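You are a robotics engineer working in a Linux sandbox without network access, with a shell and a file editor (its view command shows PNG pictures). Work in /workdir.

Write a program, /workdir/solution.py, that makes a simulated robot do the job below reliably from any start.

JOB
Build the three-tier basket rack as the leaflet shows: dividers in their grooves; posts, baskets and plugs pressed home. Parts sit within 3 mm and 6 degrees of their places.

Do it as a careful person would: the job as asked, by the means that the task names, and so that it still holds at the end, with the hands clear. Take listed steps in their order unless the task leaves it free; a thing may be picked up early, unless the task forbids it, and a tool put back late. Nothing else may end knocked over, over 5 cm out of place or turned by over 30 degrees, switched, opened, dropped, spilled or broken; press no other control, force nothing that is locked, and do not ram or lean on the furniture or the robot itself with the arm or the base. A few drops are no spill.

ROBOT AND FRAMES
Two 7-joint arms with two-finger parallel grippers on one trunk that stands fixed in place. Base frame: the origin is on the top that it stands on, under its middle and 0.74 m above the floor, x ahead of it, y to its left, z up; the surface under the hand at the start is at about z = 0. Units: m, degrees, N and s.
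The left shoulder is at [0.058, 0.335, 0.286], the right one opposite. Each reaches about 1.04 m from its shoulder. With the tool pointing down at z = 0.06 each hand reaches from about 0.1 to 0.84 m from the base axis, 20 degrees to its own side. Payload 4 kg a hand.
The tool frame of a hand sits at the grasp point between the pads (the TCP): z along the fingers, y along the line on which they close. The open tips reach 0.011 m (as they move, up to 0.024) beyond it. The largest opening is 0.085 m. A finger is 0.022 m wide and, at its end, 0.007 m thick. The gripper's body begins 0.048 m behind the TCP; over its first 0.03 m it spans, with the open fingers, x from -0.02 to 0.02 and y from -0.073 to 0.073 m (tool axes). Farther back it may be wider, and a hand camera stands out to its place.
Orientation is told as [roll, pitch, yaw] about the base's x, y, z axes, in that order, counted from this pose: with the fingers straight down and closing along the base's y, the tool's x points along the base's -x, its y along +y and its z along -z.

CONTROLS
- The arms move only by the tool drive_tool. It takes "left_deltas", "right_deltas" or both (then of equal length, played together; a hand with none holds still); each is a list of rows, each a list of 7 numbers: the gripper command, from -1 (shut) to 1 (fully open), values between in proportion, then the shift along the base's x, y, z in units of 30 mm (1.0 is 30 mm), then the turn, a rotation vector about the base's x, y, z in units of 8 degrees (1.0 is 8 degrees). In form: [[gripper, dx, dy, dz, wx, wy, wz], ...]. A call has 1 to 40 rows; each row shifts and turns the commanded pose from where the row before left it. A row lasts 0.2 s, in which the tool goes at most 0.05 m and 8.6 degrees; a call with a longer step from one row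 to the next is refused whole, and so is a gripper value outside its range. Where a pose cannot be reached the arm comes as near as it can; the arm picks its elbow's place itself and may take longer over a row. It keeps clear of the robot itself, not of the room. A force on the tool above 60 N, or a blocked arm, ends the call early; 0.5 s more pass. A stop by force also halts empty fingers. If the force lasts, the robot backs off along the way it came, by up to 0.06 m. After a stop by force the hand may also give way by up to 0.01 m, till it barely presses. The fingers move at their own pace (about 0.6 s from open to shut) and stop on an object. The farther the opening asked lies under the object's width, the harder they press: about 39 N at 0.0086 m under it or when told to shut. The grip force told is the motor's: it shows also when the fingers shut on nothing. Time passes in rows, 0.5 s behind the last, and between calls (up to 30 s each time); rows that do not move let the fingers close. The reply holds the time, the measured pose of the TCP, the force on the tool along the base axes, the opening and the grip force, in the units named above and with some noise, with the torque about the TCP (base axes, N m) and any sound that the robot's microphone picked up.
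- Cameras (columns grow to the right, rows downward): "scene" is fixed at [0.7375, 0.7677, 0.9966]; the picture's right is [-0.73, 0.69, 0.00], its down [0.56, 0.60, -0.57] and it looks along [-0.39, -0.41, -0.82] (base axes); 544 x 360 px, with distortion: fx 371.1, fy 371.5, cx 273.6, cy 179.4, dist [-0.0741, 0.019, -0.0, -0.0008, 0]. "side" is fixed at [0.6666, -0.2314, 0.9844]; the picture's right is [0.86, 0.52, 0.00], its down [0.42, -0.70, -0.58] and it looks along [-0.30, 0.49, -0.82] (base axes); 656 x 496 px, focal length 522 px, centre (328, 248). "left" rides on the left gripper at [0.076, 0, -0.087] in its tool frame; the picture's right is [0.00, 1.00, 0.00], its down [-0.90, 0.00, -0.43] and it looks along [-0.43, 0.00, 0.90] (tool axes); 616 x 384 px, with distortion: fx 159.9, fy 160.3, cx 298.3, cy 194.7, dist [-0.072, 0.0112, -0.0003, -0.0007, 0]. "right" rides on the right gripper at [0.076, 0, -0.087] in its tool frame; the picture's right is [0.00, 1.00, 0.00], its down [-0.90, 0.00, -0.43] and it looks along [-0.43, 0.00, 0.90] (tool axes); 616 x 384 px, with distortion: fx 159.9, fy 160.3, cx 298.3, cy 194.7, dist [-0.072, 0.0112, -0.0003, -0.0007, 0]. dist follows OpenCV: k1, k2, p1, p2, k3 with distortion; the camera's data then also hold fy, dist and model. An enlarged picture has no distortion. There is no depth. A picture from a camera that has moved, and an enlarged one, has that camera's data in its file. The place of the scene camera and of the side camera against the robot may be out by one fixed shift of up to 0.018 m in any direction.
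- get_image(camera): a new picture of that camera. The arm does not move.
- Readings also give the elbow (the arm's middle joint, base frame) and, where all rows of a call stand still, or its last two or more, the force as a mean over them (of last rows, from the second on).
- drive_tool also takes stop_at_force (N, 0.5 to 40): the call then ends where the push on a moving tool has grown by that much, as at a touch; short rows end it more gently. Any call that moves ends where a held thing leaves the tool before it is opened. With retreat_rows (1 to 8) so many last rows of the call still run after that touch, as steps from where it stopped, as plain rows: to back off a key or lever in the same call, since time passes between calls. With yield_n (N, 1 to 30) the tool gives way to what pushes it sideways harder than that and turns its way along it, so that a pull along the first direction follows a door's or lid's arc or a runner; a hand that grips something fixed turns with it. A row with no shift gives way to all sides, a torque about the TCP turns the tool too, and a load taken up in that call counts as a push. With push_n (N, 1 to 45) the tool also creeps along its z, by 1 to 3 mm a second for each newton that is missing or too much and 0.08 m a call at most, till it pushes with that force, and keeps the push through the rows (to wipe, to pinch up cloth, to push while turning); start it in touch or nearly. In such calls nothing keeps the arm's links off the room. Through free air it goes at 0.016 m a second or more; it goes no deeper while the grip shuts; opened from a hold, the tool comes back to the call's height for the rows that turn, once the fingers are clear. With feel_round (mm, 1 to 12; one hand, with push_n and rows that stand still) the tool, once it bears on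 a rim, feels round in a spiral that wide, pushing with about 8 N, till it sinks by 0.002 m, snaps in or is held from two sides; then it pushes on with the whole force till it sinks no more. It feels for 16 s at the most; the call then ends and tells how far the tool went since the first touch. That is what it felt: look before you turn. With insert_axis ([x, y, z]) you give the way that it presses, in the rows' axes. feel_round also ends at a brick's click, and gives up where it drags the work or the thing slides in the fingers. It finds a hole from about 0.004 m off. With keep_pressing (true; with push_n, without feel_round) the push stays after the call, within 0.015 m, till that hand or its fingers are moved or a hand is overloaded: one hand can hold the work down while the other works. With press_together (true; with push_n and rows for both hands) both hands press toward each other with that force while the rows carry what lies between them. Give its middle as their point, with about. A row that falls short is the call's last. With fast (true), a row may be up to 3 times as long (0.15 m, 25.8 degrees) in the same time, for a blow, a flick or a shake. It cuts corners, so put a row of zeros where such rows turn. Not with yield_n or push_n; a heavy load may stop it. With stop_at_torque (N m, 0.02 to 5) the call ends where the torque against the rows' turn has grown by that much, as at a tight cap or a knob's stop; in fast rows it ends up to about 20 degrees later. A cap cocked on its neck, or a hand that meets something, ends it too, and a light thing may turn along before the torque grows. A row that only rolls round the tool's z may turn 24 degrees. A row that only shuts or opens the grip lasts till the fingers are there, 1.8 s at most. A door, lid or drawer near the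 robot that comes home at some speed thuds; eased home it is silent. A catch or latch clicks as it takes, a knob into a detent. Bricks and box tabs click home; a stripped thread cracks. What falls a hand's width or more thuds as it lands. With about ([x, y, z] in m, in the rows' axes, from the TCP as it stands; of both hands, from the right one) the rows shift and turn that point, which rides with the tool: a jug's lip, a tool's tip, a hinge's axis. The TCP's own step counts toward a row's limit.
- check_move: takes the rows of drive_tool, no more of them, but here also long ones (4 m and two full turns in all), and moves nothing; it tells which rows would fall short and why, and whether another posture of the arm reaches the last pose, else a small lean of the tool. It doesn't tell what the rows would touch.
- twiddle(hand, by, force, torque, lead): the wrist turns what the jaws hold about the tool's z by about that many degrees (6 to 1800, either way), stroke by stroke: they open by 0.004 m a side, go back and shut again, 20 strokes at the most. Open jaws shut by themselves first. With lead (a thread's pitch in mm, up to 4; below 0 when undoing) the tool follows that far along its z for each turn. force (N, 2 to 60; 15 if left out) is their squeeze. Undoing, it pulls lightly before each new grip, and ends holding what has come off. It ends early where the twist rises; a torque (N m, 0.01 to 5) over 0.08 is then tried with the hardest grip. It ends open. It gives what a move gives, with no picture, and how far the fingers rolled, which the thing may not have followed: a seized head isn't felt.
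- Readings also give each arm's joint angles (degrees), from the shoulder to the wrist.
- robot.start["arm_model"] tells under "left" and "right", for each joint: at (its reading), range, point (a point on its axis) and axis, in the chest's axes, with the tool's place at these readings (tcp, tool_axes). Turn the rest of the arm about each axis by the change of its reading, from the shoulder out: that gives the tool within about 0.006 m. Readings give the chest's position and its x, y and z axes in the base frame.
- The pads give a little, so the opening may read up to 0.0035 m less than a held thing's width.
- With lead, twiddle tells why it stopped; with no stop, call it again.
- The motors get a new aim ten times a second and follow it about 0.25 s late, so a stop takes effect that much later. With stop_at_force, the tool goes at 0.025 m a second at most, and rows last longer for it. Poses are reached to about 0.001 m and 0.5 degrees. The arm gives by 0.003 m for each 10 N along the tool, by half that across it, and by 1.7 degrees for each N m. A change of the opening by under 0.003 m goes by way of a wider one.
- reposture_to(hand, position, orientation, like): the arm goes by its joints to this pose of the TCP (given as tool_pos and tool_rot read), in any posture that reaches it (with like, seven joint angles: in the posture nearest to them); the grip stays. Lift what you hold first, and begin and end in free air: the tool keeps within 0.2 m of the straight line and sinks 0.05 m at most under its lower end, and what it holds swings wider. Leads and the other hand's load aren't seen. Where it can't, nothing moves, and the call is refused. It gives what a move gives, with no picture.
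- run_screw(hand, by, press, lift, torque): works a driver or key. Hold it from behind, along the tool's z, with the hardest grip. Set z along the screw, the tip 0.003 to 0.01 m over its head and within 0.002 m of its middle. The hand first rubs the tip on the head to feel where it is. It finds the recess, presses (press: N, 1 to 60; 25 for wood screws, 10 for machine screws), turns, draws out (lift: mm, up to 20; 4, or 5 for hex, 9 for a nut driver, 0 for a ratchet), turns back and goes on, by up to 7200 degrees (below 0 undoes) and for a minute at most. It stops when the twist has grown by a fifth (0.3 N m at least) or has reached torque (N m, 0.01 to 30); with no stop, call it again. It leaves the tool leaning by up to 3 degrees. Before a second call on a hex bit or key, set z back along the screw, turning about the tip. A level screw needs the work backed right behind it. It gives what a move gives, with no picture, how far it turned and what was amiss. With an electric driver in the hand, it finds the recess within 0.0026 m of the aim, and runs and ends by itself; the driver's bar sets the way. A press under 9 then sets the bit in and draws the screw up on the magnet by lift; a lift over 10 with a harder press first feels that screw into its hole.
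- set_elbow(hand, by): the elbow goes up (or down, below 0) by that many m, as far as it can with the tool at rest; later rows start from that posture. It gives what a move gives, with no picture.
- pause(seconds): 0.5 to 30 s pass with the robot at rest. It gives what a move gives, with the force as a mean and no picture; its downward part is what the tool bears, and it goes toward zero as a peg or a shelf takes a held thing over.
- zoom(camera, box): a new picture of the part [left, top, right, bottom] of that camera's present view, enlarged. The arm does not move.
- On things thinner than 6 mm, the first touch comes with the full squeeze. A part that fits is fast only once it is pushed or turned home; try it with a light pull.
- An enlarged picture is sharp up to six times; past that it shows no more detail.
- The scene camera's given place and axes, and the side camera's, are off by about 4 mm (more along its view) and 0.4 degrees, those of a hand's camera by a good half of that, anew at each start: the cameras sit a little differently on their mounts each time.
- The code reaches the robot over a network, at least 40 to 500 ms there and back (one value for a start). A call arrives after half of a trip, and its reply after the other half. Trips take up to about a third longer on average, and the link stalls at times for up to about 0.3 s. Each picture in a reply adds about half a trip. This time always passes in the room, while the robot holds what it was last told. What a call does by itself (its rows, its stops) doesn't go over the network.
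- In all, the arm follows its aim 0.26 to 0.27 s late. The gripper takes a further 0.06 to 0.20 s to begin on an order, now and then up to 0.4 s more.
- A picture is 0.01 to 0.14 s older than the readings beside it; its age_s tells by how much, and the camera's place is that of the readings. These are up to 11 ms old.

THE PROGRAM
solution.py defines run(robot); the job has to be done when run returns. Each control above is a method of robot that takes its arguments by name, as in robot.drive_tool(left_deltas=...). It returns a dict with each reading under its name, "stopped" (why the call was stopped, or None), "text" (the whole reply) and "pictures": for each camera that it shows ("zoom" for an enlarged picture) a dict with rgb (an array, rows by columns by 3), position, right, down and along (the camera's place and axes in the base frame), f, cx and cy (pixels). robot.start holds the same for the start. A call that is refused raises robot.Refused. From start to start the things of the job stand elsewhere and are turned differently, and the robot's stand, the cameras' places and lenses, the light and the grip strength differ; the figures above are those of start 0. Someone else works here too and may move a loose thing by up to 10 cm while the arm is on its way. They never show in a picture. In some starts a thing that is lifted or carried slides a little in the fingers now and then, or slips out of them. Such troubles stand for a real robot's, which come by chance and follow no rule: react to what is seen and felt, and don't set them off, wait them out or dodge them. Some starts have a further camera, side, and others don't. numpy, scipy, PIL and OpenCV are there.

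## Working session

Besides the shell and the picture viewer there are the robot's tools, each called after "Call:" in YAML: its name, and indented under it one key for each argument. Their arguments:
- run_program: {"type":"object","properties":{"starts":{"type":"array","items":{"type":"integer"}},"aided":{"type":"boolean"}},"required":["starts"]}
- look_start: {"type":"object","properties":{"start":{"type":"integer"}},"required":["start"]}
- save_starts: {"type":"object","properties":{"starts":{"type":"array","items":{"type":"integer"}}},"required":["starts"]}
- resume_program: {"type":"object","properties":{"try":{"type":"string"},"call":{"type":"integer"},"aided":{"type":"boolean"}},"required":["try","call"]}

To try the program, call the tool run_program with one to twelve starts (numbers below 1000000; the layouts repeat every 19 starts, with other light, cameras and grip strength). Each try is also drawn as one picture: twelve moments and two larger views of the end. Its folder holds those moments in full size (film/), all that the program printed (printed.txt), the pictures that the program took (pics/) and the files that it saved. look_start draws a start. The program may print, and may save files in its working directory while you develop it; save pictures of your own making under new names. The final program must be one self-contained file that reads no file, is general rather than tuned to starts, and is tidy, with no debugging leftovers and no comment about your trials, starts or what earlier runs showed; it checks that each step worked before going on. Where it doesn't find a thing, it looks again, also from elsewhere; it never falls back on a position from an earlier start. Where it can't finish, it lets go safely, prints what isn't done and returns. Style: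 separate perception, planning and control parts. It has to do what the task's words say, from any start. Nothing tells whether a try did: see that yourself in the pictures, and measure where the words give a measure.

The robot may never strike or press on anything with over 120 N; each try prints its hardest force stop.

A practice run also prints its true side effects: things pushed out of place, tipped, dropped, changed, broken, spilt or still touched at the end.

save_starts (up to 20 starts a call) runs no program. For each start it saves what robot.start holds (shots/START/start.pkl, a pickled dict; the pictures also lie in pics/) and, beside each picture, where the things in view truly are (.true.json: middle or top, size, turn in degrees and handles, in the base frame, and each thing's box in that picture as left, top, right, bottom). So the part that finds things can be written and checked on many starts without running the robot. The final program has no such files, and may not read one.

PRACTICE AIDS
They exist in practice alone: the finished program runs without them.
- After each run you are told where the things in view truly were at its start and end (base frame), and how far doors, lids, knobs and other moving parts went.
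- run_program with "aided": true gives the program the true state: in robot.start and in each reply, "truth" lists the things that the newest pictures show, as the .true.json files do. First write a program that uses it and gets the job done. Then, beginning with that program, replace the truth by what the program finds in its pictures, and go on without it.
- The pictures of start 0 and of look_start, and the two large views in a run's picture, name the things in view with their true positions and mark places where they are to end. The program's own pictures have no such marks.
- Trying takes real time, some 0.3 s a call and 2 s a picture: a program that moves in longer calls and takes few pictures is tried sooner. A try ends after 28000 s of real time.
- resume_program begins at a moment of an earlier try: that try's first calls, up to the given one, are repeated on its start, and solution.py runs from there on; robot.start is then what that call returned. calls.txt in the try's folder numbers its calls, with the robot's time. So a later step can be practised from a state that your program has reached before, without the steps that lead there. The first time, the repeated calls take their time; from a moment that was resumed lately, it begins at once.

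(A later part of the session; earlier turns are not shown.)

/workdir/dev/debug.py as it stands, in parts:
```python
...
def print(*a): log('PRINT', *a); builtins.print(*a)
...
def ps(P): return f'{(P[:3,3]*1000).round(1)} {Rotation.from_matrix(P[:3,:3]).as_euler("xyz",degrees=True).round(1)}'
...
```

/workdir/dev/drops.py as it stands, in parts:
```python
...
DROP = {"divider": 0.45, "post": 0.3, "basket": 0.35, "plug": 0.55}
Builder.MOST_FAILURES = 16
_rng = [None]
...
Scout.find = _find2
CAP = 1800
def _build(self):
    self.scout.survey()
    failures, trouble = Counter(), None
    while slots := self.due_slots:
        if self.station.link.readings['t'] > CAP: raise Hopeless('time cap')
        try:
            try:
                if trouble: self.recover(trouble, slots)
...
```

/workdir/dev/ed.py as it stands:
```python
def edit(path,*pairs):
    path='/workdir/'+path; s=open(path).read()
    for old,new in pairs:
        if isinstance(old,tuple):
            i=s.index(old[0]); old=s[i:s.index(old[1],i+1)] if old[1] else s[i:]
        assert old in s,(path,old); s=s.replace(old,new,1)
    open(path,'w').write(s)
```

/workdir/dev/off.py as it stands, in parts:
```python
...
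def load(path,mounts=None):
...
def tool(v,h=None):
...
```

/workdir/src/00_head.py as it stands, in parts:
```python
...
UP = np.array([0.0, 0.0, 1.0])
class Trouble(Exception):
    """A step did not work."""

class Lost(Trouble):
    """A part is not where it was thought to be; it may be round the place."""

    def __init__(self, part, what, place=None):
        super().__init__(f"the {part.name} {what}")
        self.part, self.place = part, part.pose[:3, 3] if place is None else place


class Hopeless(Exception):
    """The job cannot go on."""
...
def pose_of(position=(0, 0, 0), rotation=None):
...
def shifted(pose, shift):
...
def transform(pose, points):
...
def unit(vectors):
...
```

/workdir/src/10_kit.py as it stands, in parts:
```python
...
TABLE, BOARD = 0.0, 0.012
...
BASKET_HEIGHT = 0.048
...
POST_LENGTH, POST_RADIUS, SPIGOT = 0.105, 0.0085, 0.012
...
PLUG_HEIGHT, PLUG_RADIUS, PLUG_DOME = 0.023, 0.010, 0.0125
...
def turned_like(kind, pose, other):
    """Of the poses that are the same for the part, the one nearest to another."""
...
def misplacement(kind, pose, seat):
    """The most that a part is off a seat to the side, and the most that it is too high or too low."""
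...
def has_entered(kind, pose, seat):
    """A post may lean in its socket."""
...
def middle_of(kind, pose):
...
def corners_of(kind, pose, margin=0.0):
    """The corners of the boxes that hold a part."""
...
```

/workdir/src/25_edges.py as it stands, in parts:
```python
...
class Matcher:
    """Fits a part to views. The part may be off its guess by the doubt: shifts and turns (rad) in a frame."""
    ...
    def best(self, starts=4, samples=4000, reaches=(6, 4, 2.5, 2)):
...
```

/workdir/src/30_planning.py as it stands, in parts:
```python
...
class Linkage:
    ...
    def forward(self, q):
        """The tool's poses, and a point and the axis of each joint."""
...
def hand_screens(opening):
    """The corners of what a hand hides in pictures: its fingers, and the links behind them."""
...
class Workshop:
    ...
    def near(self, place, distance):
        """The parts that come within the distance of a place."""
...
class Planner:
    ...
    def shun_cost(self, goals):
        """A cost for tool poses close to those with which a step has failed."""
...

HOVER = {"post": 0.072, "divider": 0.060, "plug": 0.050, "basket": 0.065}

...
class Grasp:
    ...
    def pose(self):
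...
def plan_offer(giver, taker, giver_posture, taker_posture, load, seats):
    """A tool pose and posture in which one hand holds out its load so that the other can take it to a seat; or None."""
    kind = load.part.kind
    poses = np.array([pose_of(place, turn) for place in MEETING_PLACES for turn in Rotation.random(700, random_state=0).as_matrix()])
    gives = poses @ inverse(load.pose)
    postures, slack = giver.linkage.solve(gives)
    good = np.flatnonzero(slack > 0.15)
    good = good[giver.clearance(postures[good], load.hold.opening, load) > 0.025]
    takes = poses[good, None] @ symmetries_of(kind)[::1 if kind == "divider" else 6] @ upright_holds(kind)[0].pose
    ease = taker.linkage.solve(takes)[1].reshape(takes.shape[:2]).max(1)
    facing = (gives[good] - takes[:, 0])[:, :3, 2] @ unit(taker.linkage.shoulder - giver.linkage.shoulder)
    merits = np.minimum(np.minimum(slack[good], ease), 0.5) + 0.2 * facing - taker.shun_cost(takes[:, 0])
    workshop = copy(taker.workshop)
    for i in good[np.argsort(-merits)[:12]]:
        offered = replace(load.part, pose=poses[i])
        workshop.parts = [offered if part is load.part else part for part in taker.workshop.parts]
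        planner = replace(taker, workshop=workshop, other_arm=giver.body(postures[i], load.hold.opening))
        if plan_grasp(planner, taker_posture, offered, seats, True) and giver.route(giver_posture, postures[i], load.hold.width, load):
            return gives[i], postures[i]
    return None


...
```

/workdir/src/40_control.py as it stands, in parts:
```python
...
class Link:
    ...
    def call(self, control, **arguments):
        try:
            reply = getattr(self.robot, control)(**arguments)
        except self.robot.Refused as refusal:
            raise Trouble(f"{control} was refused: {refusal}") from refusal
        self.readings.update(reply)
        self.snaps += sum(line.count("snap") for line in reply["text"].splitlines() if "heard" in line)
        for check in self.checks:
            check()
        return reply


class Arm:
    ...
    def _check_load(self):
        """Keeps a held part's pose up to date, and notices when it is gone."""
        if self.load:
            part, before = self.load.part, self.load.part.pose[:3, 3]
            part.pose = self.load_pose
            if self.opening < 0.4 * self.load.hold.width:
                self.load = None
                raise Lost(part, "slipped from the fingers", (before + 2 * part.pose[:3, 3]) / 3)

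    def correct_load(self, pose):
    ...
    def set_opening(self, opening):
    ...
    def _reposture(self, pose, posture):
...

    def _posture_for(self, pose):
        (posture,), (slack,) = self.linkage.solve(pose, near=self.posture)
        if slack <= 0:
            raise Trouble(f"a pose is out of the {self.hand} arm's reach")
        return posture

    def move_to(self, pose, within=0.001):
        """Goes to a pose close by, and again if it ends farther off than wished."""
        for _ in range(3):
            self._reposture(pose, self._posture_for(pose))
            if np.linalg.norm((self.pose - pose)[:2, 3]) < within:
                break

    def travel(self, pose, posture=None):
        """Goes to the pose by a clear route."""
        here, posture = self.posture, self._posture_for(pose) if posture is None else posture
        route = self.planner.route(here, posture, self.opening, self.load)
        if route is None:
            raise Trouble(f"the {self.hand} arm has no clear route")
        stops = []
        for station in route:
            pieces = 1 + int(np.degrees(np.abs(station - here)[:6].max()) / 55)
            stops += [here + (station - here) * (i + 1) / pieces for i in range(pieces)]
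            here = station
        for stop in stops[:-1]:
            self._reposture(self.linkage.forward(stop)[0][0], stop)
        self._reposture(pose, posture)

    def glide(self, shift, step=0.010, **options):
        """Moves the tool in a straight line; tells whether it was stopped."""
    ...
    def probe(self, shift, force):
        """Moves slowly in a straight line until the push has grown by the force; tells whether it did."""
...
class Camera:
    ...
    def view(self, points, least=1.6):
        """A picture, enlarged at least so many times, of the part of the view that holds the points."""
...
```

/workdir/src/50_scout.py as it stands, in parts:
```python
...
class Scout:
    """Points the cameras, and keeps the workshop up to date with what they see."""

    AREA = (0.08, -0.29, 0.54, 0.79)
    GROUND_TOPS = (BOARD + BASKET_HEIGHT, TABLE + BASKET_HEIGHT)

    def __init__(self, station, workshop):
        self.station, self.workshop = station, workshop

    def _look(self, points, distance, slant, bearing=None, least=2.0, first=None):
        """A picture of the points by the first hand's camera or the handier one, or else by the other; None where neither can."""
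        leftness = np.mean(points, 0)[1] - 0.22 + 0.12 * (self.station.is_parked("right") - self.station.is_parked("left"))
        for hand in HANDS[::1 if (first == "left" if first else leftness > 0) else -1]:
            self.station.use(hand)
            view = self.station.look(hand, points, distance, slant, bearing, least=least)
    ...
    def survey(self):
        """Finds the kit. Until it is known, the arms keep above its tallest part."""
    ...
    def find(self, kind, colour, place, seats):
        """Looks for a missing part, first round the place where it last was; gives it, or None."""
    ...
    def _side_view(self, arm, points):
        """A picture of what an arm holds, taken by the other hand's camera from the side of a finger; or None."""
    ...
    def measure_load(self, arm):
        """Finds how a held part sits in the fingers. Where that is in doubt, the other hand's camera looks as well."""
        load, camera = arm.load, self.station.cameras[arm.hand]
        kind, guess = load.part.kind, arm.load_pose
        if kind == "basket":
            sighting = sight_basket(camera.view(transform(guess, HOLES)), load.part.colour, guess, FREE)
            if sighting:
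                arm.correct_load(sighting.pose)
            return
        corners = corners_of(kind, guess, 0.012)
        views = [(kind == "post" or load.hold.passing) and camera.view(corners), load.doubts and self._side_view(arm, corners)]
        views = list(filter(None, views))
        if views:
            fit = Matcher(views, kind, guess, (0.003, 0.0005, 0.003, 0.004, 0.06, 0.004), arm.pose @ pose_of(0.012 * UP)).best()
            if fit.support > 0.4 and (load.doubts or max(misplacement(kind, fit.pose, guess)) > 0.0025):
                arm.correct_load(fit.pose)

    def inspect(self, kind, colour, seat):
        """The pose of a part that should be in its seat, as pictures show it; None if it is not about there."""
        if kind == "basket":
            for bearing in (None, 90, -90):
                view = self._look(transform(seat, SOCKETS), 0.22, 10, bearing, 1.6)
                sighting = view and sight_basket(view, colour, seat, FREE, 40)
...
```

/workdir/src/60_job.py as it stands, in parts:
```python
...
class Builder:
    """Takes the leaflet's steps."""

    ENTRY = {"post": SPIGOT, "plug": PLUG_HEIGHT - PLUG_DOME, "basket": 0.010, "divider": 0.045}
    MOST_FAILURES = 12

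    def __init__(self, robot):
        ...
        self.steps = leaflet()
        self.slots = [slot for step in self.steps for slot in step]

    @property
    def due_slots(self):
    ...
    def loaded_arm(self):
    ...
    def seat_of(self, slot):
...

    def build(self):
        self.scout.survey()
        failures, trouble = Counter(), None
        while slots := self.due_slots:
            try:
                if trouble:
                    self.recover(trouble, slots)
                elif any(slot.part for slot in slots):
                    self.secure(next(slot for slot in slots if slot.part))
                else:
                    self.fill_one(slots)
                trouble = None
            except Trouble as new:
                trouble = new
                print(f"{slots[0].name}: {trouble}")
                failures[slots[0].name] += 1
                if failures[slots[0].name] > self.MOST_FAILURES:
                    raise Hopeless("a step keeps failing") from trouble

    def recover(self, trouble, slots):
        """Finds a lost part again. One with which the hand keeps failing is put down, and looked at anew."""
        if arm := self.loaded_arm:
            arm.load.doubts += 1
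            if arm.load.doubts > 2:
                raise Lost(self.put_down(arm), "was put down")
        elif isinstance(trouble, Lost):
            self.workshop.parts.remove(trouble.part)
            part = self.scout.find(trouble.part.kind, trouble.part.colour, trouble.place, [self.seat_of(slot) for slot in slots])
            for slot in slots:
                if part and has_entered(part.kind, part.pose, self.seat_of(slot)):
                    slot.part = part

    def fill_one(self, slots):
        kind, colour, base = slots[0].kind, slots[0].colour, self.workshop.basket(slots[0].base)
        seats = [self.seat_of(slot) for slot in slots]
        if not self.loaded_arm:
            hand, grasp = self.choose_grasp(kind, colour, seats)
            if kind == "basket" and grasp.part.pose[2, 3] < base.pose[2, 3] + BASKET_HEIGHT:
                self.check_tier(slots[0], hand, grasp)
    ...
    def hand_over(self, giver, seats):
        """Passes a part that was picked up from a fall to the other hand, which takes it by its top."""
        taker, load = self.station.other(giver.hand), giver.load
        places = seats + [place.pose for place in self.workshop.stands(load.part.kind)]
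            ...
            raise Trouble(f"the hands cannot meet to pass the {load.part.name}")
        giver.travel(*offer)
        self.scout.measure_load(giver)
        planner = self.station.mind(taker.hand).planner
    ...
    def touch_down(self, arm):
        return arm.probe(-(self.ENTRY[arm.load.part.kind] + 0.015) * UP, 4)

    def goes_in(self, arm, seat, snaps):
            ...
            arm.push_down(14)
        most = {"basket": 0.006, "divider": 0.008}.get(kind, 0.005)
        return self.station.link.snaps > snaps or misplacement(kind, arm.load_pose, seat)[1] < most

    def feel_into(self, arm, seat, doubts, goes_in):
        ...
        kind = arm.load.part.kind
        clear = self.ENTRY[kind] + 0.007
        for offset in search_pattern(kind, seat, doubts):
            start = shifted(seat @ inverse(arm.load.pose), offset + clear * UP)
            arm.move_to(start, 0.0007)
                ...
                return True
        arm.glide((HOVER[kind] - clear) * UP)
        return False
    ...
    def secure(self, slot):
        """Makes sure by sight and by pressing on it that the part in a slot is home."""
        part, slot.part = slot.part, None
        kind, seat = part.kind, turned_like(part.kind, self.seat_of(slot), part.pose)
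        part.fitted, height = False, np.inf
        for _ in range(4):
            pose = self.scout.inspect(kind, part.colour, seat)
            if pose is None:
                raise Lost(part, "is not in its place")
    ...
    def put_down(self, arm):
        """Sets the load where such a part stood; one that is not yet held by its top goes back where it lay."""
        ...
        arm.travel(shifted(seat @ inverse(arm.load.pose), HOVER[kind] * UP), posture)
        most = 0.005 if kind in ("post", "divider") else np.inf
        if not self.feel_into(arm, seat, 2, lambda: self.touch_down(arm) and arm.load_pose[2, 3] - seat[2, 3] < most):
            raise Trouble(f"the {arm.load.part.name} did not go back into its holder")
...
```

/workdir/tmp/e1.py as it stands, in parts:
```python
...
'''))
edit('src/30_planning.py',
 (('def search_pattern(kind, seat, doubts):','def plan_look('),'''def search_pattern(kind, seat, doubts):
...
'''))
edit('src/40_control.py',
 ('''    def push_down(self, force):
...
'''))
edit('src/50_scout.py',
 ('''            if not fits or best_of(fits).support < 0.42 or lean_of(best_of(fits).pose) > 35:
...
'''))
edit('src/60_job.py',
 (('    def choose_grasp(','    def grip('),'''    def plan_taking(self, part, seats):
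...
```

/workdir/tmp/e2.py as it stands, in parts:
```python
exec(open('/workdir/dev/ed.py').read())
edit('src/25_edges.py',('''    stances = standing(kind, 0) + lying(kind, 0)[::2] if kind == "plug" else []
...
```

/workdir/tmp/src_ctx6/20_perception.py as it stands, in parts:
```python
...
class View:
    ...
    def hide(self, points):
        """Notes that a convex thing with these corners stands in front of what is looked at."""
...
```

```bash
cd /workdir && python - <<'E'
exec(open('/workdir/dev/ed.py').read())
edit('src/00_head.py',
('''class Lost(Trouble):''','''class Refusal(Trouble):
    """The robot would not begin a move."""


class Lost(Trouble):'''))
edit('src/40_control.py',
('''            raise Trouble(f"{control} was refused: {refusal}") from refusal''','''            raise Refusal(f"{control} was refused: {refusal}") from refusal'''),
('''        """Keeps a held part's pose up to date, and notices when it is gone."""
        if self.load:
            part, before = self.load.part, self.load.part.pose[:3, 3]
            part.pose = self.load_pose
            if self.opening < 0.4 * self.load.hold.width:
                self.load = None
''','''        """Keeps a held part's pose up to date, and opens the hand when the part is gone."""
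        if self.load:
            part, hold, before = self.load.part, self.load.hold, self.load.part.pose[:3, 3]
            part.pose = self.load_pose
            if self.opening < 0.4 * hold.width:
                self.load = None
                self.set_opening(hold.opening)
'''),
('''    def _posture_for(self, pose):''','''    def _swing(self, pose, posture, halvings=4):
        """Goes by the joints to a pose; in shorter stages where the robot refuses to."""
        try:
            self._reposture(pose, posture)
        except Refusal:
            if not halvings:
                raise
            halfway = (self.posture + posture) / 2
            self._swing(self.linkage.forward(halfway)[0][0], halfway, halvings - 1)
            self._swing(pose, posture, halvings - 1)

    def _posture_for(self, pose):'''),
('''            self._reposture(pose, self._posture_for(pose))
''','''            try:
                self._reposture(pose, self._posture_for(pose))
            except Refusal:
                self.glide((pose - self.pose)[:3, 3])
'''),
('''            self._reposture(self.linkage.forward(stop)[0][0], stop)
        self._reposture(pose, posture)
''','''            self._swing(self.linkage.forward(stop)[0][0], stop)
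        self._swing(pose, posture)
'''))
edit('src/30_planning.py',
('HOVER = {"post": 0.072, "divider": 0.060,','HOVER = {"post": 0.072, "divider": 0.072,'),
('''    merits = np.minimum(np.minimum(slack[good], ease), 0.5) + 0.2 * facing - taker.shun_cost(takes[:, 0])
''','''    merits = np.minimum(np.minimum(slack[good], ease), 0.5) + 0.2 * facing - giver.shun_cost(gives[good])
'''))
edit('src/50_scout.py',
(('''        corners = corners_of(kind, guess, 0.012)
        views = [(kind''','''    def inspect('''),'''        downhill = unit(arm.pose[:3, 1] * arm.pose[2, 1] - UP)
        guesses = {slide: shifted(guess, slide * downhill) for slide in self.SLIDES[kind]}
        corners = np.vstack([corners_of(kind, pose, 0.010) for pose in guesses.values()])
        views = [(kind == "post" or load.hold.passing) and camera.view(corners), load.doubts and self._side_view(arm, corners)]
        views = list(filter(None, views))
        if views:
            doubt, pads = (0.003, 0.0005, 0.003, 0.004, 0.06, 0.004), arm.pose @ pose_of(0.012 * UP)
            fits = {slide: Matcher(views, kind, pose, doubt, pads).best() for slide, pose in guesses.items()}
            fit = fits[max(fits, key=lambda slide: fits[slide].merit - 4 * slide)]
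            if fit.support > 0.4 and (load.doubts or max(misplacement(kind, fit.pose, guess)) > 0.0025):
                arm.correct_load(fit.pose)

'''),
('''    GROUND_TOPS = (BOARD + BASKET_HEIGHT, TABLE + BASKET_HEIGHT)
''','''    GROUND_TOPS = (BOARD + BASKET_HEIGHT, TABLE + BASKET_HEIGHT)
    SLIDES = {"post": (0, 0.010, 0.020), "divider": (0, 0.010, 0.020), "plug": (0,)}
'''))
edit('src/60_job.py',
(('''    def build(self):''','''    def fill_one('''),'''    def build(self):
        self.scout.survey()
        failures = Counter()
        while slots := self.due_slots:
            try:
                self.advance(slots)
            except Trouble as trouble:
                print(f"{slots[0].name}: {trouble}")
                failures[slots[0].name] += 1
                if failures[slots[0].name] > self.MOST_FAILURES:
                    raise Hopeless("a step keeps failing") from trouble
                if self.loaded_arm:
                    self.loaded_arm.load.doubts += 1
                elif isinstance(trouble, Lost):
                    self.workshop.parts.remove(trouble.part)
                    self.loss = trouble

    def advance(self, slots):
        """Does what is next for the open slots. A part with which the hand keeps failing is put down, and looked at anew."""
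        if self.loss:
            self.find_again(slots)
        elif self.loaded_arm and self.loaded_arm.load.doubts > 2:
            raise Lost(self.put_down(self.loaded_arm), "was put down")
        elif any(slot.part for slot in slots):
            self.secure(next(slot for slot in slots if slot.part))
        else:
            self.fill_one(slots)

    def find_again(self, slots):
        """Looks for the lost part, which may have dropped into a slot."""
        seats = [self.seat_of(slot) for slot in slots]
        part = self.scout.find(self.loss.part.kind, self.loss.part.colour, self.loss.place, seats)
        self.loss = None
        for slot, seat in zip(slots, seats):
            if part and has_entered(part.kind, part.pose, seat):
                slot.part = part

'''),
('''        self.slots = [slot for step in self.steps for slot in step]
''','''        self.slots = [slot for step in self.steps for slot in step]
        self.loss = None
'''),
('''    ENTRY = {"post": SPIGOT, "plug": PLUG_HEIGHT - PLUG_DOME, "basket": 0.010, "divider": 0.045}
''','''    # How far above its seat a part is clear of it, and how high it may seem when it is in: a divider may have slid in the fingers.
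    CLEAR = {"post": 0.019, "plug": 0.0175, "basket": 0.017, "divider": HOVER["divider"]}
    SUNK = {"post": 0.005, "plug": 0.005, "basket": 0.006, "divider": 0.029}
'''),
('''        giver.travel(*offer)
''','''        giver.planner.shunned.append(offer[0])
        giver.travel(*offer)
'''),
('''        """Passes a part that was picked up from a fall to the other hand, which takes it by its top."""''',
 '''        """Passes a part that was picked up from a fall to the other hand, which takes it by its top.
        Each try holds the part out in another way."""'''),
('''        return arm.probe(-(self.ENTRY[arm.load.part.kind] + 0.015) * UP, 4)''','''        return arm.probe(-(self.CLEAR[arm.load.part.kind] + 0.008) * UP, 4)'''),
('''        most = {"basket": 0.006, "divider": 0.008}.get(kind, 0.005)
        return self.station.link.snaps > snaps or misplacement(kind, arm.load_pose, seat)[1] < most
''','''        return self.station.link.snaps > snaps or misplacement(kind, arm.load_pose, seat)[1] < self.SUNK[kind]
'''),
('''        clear = self.ENTRY[kind] + 0.007
''',''),
('offset + clear * UP)','offset + self.CLEAR[kind] * UP)'),
('(HOVER[kind] - clear) * UP','(HOVER[kind] - self.CLEAR[kind]) * UP'),
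('''        most = 0.005 if kind in ("post", "divider") else np.inf
''','''        most = self.SUNK[kind] if kind in ("post", "divider") else np.inf
'''))
s=open('dev/drops.py').read()
i=s.index('CAP = 1800')
s=s[:i]+'''CAP = 1800
_advance = Builder.advance
def _advance2(self, slots):
    if self.station.link.readings['t'] > CAP: raise Hopeless('time cap')
    _advance(self, slots)
Builder.advance = _advance2
SEED = 0
'''
s=s.replace("Builder.MOST_FAILURES = 16","Builder.MOST_FAILURES = 14")
open('dev/drops.py','w').write(s)
E
dev/build && (OMP_NUM_THREADS=1 python -u dev/fake.py 0,4,12 > tmp/f1.txt 2>&1 & OMP_NUM_THREADS=1 FALL=1 python -u dev/fake.py 2,7 > tmp/f2.txt 2>&1; wait; cat tmp/f1.txt tmp/f2.txt | cut -c1-220)
```

```text
2316 solution.py
The rack is built.
0 l2.7 l3.0 l1.4 l1.6 l2.0 l2.7 l1.5 l1.7 l1.4 l1.5 l1.6 l2.0 l0.9 l1.3 l3.1 l0.9 l0.7 l2.1 sim 689 wall 66 pics 34 far 0.49
The rack is built.
4 l2.7 l3.0 l1.6 l1.6 l2.2 l3.3 l1.7 l1.7 l1.3 l1.5 l1.6 l1.9 l0.9 l1.3 l2.2 l3.2 l0.7 l2.2 sim 697 wall 74 pics 34 far 0.49
The rack is built.
12 l1.9 l2.2 l1.4 l1.5 l1.9 l2.4 l1.1 l1.3 l1.4 l1.6 l1.7 l1.8 l1.1 l1.5 l2.9 l2.2 l2.7 l1.2 sim 682 wall 68 pics 34 far 0.50
The rack is built.
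2 l2.2 r4.2 l4.7 l2.5 l4.3 l3.1 r1.6 l1.7 l1.3 l1.4 l1.6 l1.9 l1.0 l1.3 l2.6 l2.3 l2.7 l2.1 sim 910 wall 93 pics 34 far 0.54
plug on the yellow basket: the plug cannot be taken where it is thought to be
FIND plug
FIND plug
Stopped: a further plug is not to be seen.
Not done: the plug on the yellow basket.
7 r2.5 r2.5 r3.9 r1.8 r2.8 r2.7 r1.4 l1.6 l5.2 r1.6 l1.9 l1.9 l0.9 l1.3 l2.3 r2.0 l2.1 sim 863 wall 98 pics 33 far 0.54
```

```bash
cd /workdir && python - <<'E'
exec(open('/workdir/dev/ed.py').read())
edit('src/60_job.py',
('''        part, slot.part = slot.part, None
        kind, seat = part.kind, turned_like(part.kind, self.seat_of(slot), part.pose)
        part.fitted, height = False, np.inf
        for _ in range(4):
            pose = self.scout.inspect(kind, part.colour, seat)
''','''        part, height = slot.part, np.inf
        kind, seat = part.kind, turned_like(part.kind, self.seat_of(slot), part.pose)
        for _ in range(4):
            pose = self.scout.inspect(kind, part.colour, seat)
            slot.part, part.fitted = None, False
'''))
E
cat > tmp/slidefit.py <<'E'
exec(open('/workdir/dev/off.py').read())
V=views(sys.argv[1],('measure_load','_side_view'))
rng=np.random.default_rng(0)
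for v in V:
    if not v.raw['load']: continue
    kind,c,P,h=v.raw['load']
    if kind not in('post','divider'): continue
    T,w=tool(v,h)
    if h!=v.cam:
        for s in hand_screens(w): v.hide(transform(T,s))
    t=[t for t in v.truth if kind in t['name']]; m=middle_of(kind,P)
    t=min(t,key=lambda t:np.linalg.norm(t['centre']-m)); e=(t['centre']-m)[2]*1000
    if abs(e)>40: continue
    out=[]
    for extra in (0,rng.uniform(0.006,0.022)):
        G=shifted(P,extra*UP)
        fits={s:Matcher([v],kind,shifted(G,-s*UP),(0.003,0.0005,0.003,0.004,0.06,0.004),T@pose_of(0.012*UP)).best() for s in (0,0.01,0.02)}
        b=max(fits,key=lambda s:fits[s].merit-4*s)
        out.append(f"| +{extra*1000:.0f}: "+' '.join(f'{f.support:.2f}' for f in fits.values())+f" -> {b*1000:.0f} err {((middle_of(kind,fits[b].pose)-t['centre'])*1000).round()}")
    print(v.run,v.name,v.tag[:5],kind,f'true dz {e:.0f}',*out,flush=True)
E
(OMP_NUM_THREADS=1 python tmp/slidefit.py '018_start2[19]' > tmp/s1.txt 2>&1; OMP_NUM_THREADS=1 python tmp/slidefit.py '018_start2[456]' >> tmp/s1.txt 2>&1) & OMP_NUM_THREADS=1 python tmp/slidefit.py '018_start3[45]' > tmp/s2.txt 2>&1; wait; cat tmp/s1.txt tmp/s2.txt | cut -c1-170
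```

```text
21 c0094 _side divider true dz -13 | +0: 0.25 0.36 0.30 -> 10 err [-1. -0.  2.] | +16: 0.12 0.16 0.34 -> 20 err [-1. -0.  2.]
21 c0111 _side divider true dz -13 | +0: 0.24 0.33 0.22 -> 10 err [-0. -0.  3.] | +10: 0.08 0.25 0.33 -> 20 err [-0. -0.  3.]
29 c0080 _side divider true dz -0 | +0: 0.56 0.40 0.20 -> 0 err [-1. -0. -0.] | +7: 0.55 0.57 0.18 -> 10 err [-1.  0. -0.]
29 c0097 _side divider true dz 1 | +0: 0.60 0.22 0.18 -> 0 err [-0. -0. -0.] | +6: 0.60 0.60 0.19 -> 0 err [-0. -0. -0.]
29 c0151 _side divider true dz -5 | +0: 0.51 0.53 0.24 -> 0 err [-1. -0. -1.] | +19: 0.13 0.18 0.51 -> 20 err [-1. -0. -1.]
29 c0168 _side divider true dz -0 | +0: 0.52 0.27 0.19 -> 0 err [-1. -1.  0.] | +21: 0.06 0.18 0.51 -> 20 err [-1. -1.  0.]
24 c0123 measu post true dz -0 | +0: 0.46 0.33 0.28 -> 0 err [-1.  1.  0.] | +16: 0.00 0.57 0.40 -> 10 err [-0. -0.  6.]
24 c0138 measu post true dz -0 | +0: 0.53 0.62 0.47 -> 10 err [-4.  2. -9.] | +10: 0.43 0.51 0.63 -> 20 err [-4.  2. -8.]
24 c0153 measu post true dz -0 | +0: 0.66 0.42 0.41 -> 0 err [0. 1. 1.] | +7: 0.67 0.57 0.35 -> 0 err [ 1. -1.  6.]
24 c0171 measu post true dz 0 | +0: 0.77 0.62 0.53 -> 0 err [-1.  0. -0.] | +6: 0.73 0.76 0.62 -> 10 err [-1. -0. -2.]
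24 c0232 measu post true dz -0 | +0: 0.19 0.15 0.17 -> 0 err [-0.  2.  1.] | +19: 0.12 0.17 0.17 -> 10 err [0. 1. 9.]
24 c0247 measu post true dz -0 | +0: 0.60 0.42 0.32 -> 0 err [0. 2. 0.] | +21: 0.00 0.45 0.60 -> 20 err [0. 1. 1.]
24 c0263 measu post true dz 0 | +0: 0.73 0.54 0.41 -> 0 err [0. 1. 0.] | +16: 0.00 0.67 0.65 -> 10 err [ 1. -0.  5.]
24 c0271 measu post true dz -0 | +0: 0.76 0.57 0.47 -> 0 err [-0.  1.  0.] | +18: 0.48 0.64 0.75 -> 20 err [-0.  2. -1.]
24 c0274 _side post true dz -0 | +0: 0.78 0.57 0.48 -> 0 err [ 1. -1.  1.] | +15: 0.56 0.77 0.76 -> 10 err [ 1. -2.  1.]
24 c0292 measu post true dz -1 | +0: 0.55 0.53 0.42 -> 0 err [-1.  0.  0.] | +21: 0.00 0.35 0.55 -> 20 err [-0.  0.  1.]
25 c0118 measu post true dz -1 | +0: 0.37 0.34 0.28 -> 0 err [-0.  1.  1.] | +19: 0.00 0.32 0.40 -> 20 err [-0.  1. -0.]
25 c0135 measu post true dz -1 | +0: 0.35 0.39 0.33 -> 10 err [-4.  0. -9.] | +6: 0.28 0.35 0.41 -> 20 err [ -5.  -0. -13.]
25 c0143 measu post true dz 0 | +0: 0.33 0.43 0.38 -> 10 err [ -4.   1. -10.] | +20: 0.00 0.31 0.34 -> 10 err [-3.  1. 10.]
25 c0146 _side post true dz 0 | +0: 0.80 0.59 0.52 -> 0 err [ 1. -0.  0.] | +7: 0.77 0.81 0.60 -> 10 err [ 1. -0. -0.]
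25 c0163 measu post true dz -0 | +0: 0.73 0.82 0.67 -> 10 err [-2.  0. -9.] | +18: 0.00 0.55 0.78 -> 20 err [-1. -0. -3.]
25 c0179 measu post true dz 0 | +0: 0.65 0.64 0.50 -> 0 err [ 0.  1. -1.] | +9: 0.54 0.67 0.60 -> 10 err [-0.  1. -2.]
25 c0244 measu post true dz 0 | +0: 0.12 0.11 0.15 -> 0 err [-1.  1. -0.] | +20: 0.00 0.10 0.12 -> 10 err [ 0. -1.  9.]
25 c0260 measu post true dz -1 | +0: 0.76 0.64 0.51 -> 0 err [-0.  2.  0.] | +15: 0.00 0.70 0.75 -> 20 err [-1.  3. -4.]
25 c0268 measu post true dz 0 | +0: 0.71 0.58 0.43 -> 0 err [-1.  1. -0.] | +11: 0.54 0.70 0.60 -> 10 err [-0.  1.  0.]
25 c0270 _side post true dz 0 | +0: 0.45 0.35 0.24 -> 0 err [ 0. -0.  1.] | +13: 0.42 0.45 0.40 -> 10 err [ 0. -1.  2.]
25 c0286 measu post true dz -1 | +0: 0.68 0.57 0.42 -> 0 err [-1.  1.  0.] | +6: 0.46 0.69 0.51 -> 10 err [-1.  1. -3.]
25 c0302 measu post true dz 0 | +0: 0.56 0.66 0.61 -> 10 err [ -4.   1. -10.] | +8: 0.52 0.52 0.66 -> 20 err [ -4.   1. -11.]
26 c0089 measu post true dz -0 | +0: 0.55 0.44 0.41 -> 0 err [-0. -0.  0.] | +17: 0.00 0.57 0.56 -> 10 err [ 0. -1.  6.]
26 c0105 measu post true dz -0 | +0: 0.40 0.26 0.23 -> 0 err [-1. -0.  1.] | +16: 0.00 0.41 0.36 -> 10 err [ 1. -0.  6.]
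26 c0120 measu post true dz -0 | +0: 0.72 0.60 0.45 -> 0 err [ 0. -0.  1.] | +16: 0.57 0.75 0.64 -> 10 err [ 1. -1.  4.]
26 c0136 measu post true dz -3 | +0: 0.79 0.61 0.53 -> 0 err [ 1. -0.  3.] | +12: 0.57 0.78 0.61 -> 10 err [1. 0. 3.]
26 c0197 measu post true dz -3 | +0: 0.34 0.40 0.30 -> 10 err [-1.  2. -7.] | +22: 0.00 0.28 0.32 -> 20 err [0. 1. 5.]
26 c0205 measu post true dz -3 | +0: 0.37 0.42 0.32 -> 10 err [-0.  2. -7.] | +22: 0.00 0.29 0.34 -> 20 err [0. 1. 4.]
26 c0208 _side post true dz -2 | +0: 0.67 0.66 0.47 -> 0 err [ 0.  0. -1.] | +17: 0.33 0.41 0.67 -> 20 err [ 0.  0. -1.]
26 c0239 measu post true dz 0 | +0: 0.75 0.62 0.46 -> 0 err [ 0.  0. -0.] | +16: 0.00 0.64 0.72 -> 20 err [-0.  1. -3.]
26 c0254 measu post true dz -1 | +0: 0.78 0.63 0.51 -> 0 err [ 1. -1.  1.] | +17: 0.00 0.63 0.75 -> 20 err [ 1.  0. -1.]
26 c0270 measu post true dz -1 | +0: 0.64 0.57 0.45 -> 0 err [-1. -1.  0.] | +12: 0.39 0.52 0.61 -> 20 err [-3. -1. -7.]
34 c0090 measu post true dz -0 | +0: 0.62 0.49 0.45 -> 0 err [-0.  0.  1.] | +16: 0.47 0.62 0.58 -> 10 err [ 0. -1.  6.]
34 c0098 measu post true dz -0 | +0: 0.63 0.50 0.46 -> 0 err [-1.  1.  0.] | +10: 0.50 0.61 0.50 -> 10 err [-1.  1.  1.]
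34 c0100 _side post true dz -0 | +0: 0.82 0.54 0.43 -> 0 err [0. 0. 1.] | +7: 0.80 0.81 0.49 -> 0 err [0. 0. 2.]
34 c0117 measu post true dz -0 | +0: 0.38 0.37 0.30 -> 0 err [-0.  2. -0.] | +6: 0.36 0.39 0.32 -> 0 err [-0.  2.  6.]
34 c0134 measu post true dz -0 | +0: 0.85 0.68 0.51 -> 0 err [-0.  2.  1.] | +19: 0.59 0.74 0.84 -> 20 err [-0.  2.  0.]
34 c0151 measu post true dz -0 | +0: 0.61 0.52 0.45 -> 0 err [-1.  1. -1.] | +21: 0.43 0.50 0.61 -> 20 err [-1.  1. -0.]
34 c0216 measu post true dz -0 | +0: 0.40 0.43 0.35 -> 0 err [-1.  1.  0.] | +16: 0.00 0.32 0.47 -> 20 err [-1.  2. -4.]
34 c0231 measu post true dz 0 | +0: 0.65 0.54 0.43 -> 0 err [-1.  0. -0.] | +18: 0.39 0.54 0.66 -> 20 err [-1.  1. -2.]
34 c0246 measu post true dz -1 | +0: 0.78 0.65 0.49 -> 0 err [-1.  1.  1.] | +15: 0.00 0.72 0.73 -> 10 err [-0.  0.  4.]
34 c0262 measu post true dz 0 | +0: 0.67 0.64 0.44 -> 0 err [-1.  0. -1.] | +21: 0.00 0.45 0.68 -> 20 err [-1.  0.  0.]
35 c0131 measu post true dz -0 | +0: 0.34 0.28 0.28 -> 0 err [-1.  1. -0.] | +19: 0.00 0.28 0.33 -> 20 err [-1.  1. -1.]
35 c0139 measu post true dz -0 | +0: 0.26 0.24 0.26 -> 0 err [-1. -0. -0.] | +6: 0.32 0.32 0.24 -> 0 err [ 0. -2.  6.]
35 c0142 _side post true dz 0 | +0: 0.69 0.48 0.38 -> 0 err [-2.  1. -1.] | +20: 0.35 0.41 0.69 -> 20 err [-2.  1. -1.]
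35 c0180 measu post true dz 0 | +0: 0.42 0.28 0.24 -> 0 err [-2. -0. -1.] | +7: 0.43 0.33 0.25 -> 0 err [-1. -0.  5.]
35 c0197 measu post true dz 1 | +0: 0.70 0.50 0.42 -> 0 err [ 0. -1.  0.] | +18: 0.48 0.70 0.63 -> 10 err [ 1. -2.  6.]
35 c0212 measu post true dz -0 | +0: 0.62 0.61 0.53 -> 0 err [-2. -1.  1.] | +9: 0.62 0.60 0.58 -> 0 err [-0. -0.  6.]
35 c0273 measu post true dz -0 | +0: 0.30 0.38 0.28 -> 10 err [-1.  2. -9.] | +20: 0.00 0.25 0.28 -> 20 err [-0.  0.  0.]
35 c0281 measu post true dz -0 | +0: 0.39 0.40 0.30 -> 0 err [-1.  0.  0.] | +15: 0.00 0.29 0.40 -> 20 err [-2.  1. -5.]
35 c0283 _side post true dz 0 | +0: 0.80 0.77 0.45 -> 0 err [-1.  2. -2.] | +11: 0.48 0.80 0.78 -> 10 err [-2.  2. -1.]
35 c0323 measu post true dz 1 | +0: 0.67 0.58 0.42 -> 0 err [-1.  0. -0.] | +13: 0.43 0.64 0.63 -> 10 err [-0.  0.  2.]
35 c0341 measu post true dz -0 | +0: 0.73 0.57 0.46 -> 0 err [-1.  0.  0.] | +6: 0.62 0.72 0.51 -> 10 err [-1.  1. -3.]
35 c0358 measu post true dz -0 | +0: 0.53 0.54 0.39 -> 0 err [-1. -1.  0.] | +8: 0.40 0.58 0.49 -> 10 err [-2. -1. -2.]
```

```bash
cd /workdir && python - <<'E'
exec(open('/workdir/dev/ed.py').read())
edit('src/50_scout.py',
('''    SLIDES = {"post": (0, 0.010, 0.020), "divider": (0, 0.010, 0.020), "plug": (0,)}
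''',''),
('''        """Finds how a held part sits in the fingers. Where that is in doubt, the other hand's camera looks as well."""''',
'''        """Finds how a held part sits in the fingers. Where that is in doubt, the other hand's camera looks as well,
        which also shows a long slide."""'''),
(('''        guesses = {slide: shifted''','''    def inspect('''),'''        corners = corners_of(kind, guess, 0.012)
        own = (kind == "post" or load.hold.passing) and camera.view(corners)
        side = load.doubts and self._side_view(arm, np.vstack([corners, corners + 0.015 * downhill]))
        if own or side:
            views, doubt = list(filter(None, (own, side))), (0.003, 0.0005, 0.003, 0.004, 0.06, 0.004)
            fits = {slide: Matcher(views, kind, shifted(guess, slide * downhill), doubt, arm.pose @ pose_of(0.012 * UP)).best()
                    for slide in ((0, 0.010, 0.020) if side and kind != "plug" else (0,))}
            fit = fits[max(fits, key=lambda slide: fits[slide].merit - 4 * slide)]
            if fit.support > 0.4 and (load.doubts or max(misplacement(kind, fit.pose, guess)) > 0.0025):
                arm.correct_load(fit.pose)

'''))
E
cat > tmp/why.py <<'E'
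_pt = Builder.plan_taking
def _pt2(self, part, seats):
    r = _pt(self, part, seats)
    if not r: builtins.print('NO PLAN', part.name, ps(part.pose), [p.name for p in self.workshop.near(middle_of(part.kind, part.pose), 0.08)])
    return r
Builder.plan_taking = _pt2
E
cp tmp/why.py dev/why.py; dev/build && (EXTRA="debug.py why.py" OMP_NUM_THREADS=1 FALL=1 python -u dev/fake.py 7 2>&1 | cut -c1-220)
```

```text
2316 solution.py
<string>:2393: UserWarning: Gimbal lock detected. Setting third angle to zero since it is not possible to uniquely determine all angles.
<string>:2074: UserWarning: Gimbal lock detected. Setting third angle to zero since it is not possible to uniquely determine all angles.
NO PLAN post [435.8  50.8  20.5] [ 7.5 90.   0. ] ['ground', 'post', 'post holder', 'post', 'post holder', 'post holder', 'post', 'post holder']
NO PLAN post [435.8  50.8  20.5] [ 7.5 90.   0. ] ['ground', 'post', 'post holder', 'post', 'post holder', 'post holder', 'post', 'post holder']
NO PLAN post [435.8  50.8  20.5] [ 7.5 90.   0. ] ['ground', 'post', 'post holder', 'post', 'post holder', 'post holder', 'post', 'post holder']
NO PLAN plug [343.3 429.2  22. ] [-60.  90.   0.] ['ground', 'blue basket', 'leg', 'post', 'plug']
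NO PLAN plug [343.3 429.2  22. ] [-60.  90.   0.] ['ground', 'blue basket', 'leg', 'post', 'plug']
NO PLAN plug [343.3 429.2  22. ] [-60.  90.   0.] ['ground', 'blue basket', 'leg', 'post', 'plug']
NO PLAN plug [343.3 429.2  22. ] [-60.  90.   0.] ['ground', 'blue basket', 'leg', 'post', 'plug']
plug on the yellow basket: the plug cannot be taken where it is thought to be
FIND plug
FIND plug
Stopped: a further plug is not to be seen.
Not done: the plug on the yellow basket.
7 r2.5 r2.5 r3.9 r1.8 r2.8 r2.7 r1.4 l1.6 l5.2 r1.6 l1.9 l1.9 l0.9 l1.3 l2.3 r2.0 l2.1 sim 863 wall 112 pics 33 far 0.54
```

```bash
cd /workdir && dev/build dev/drops.py
```

```text
2460 solution.py
```

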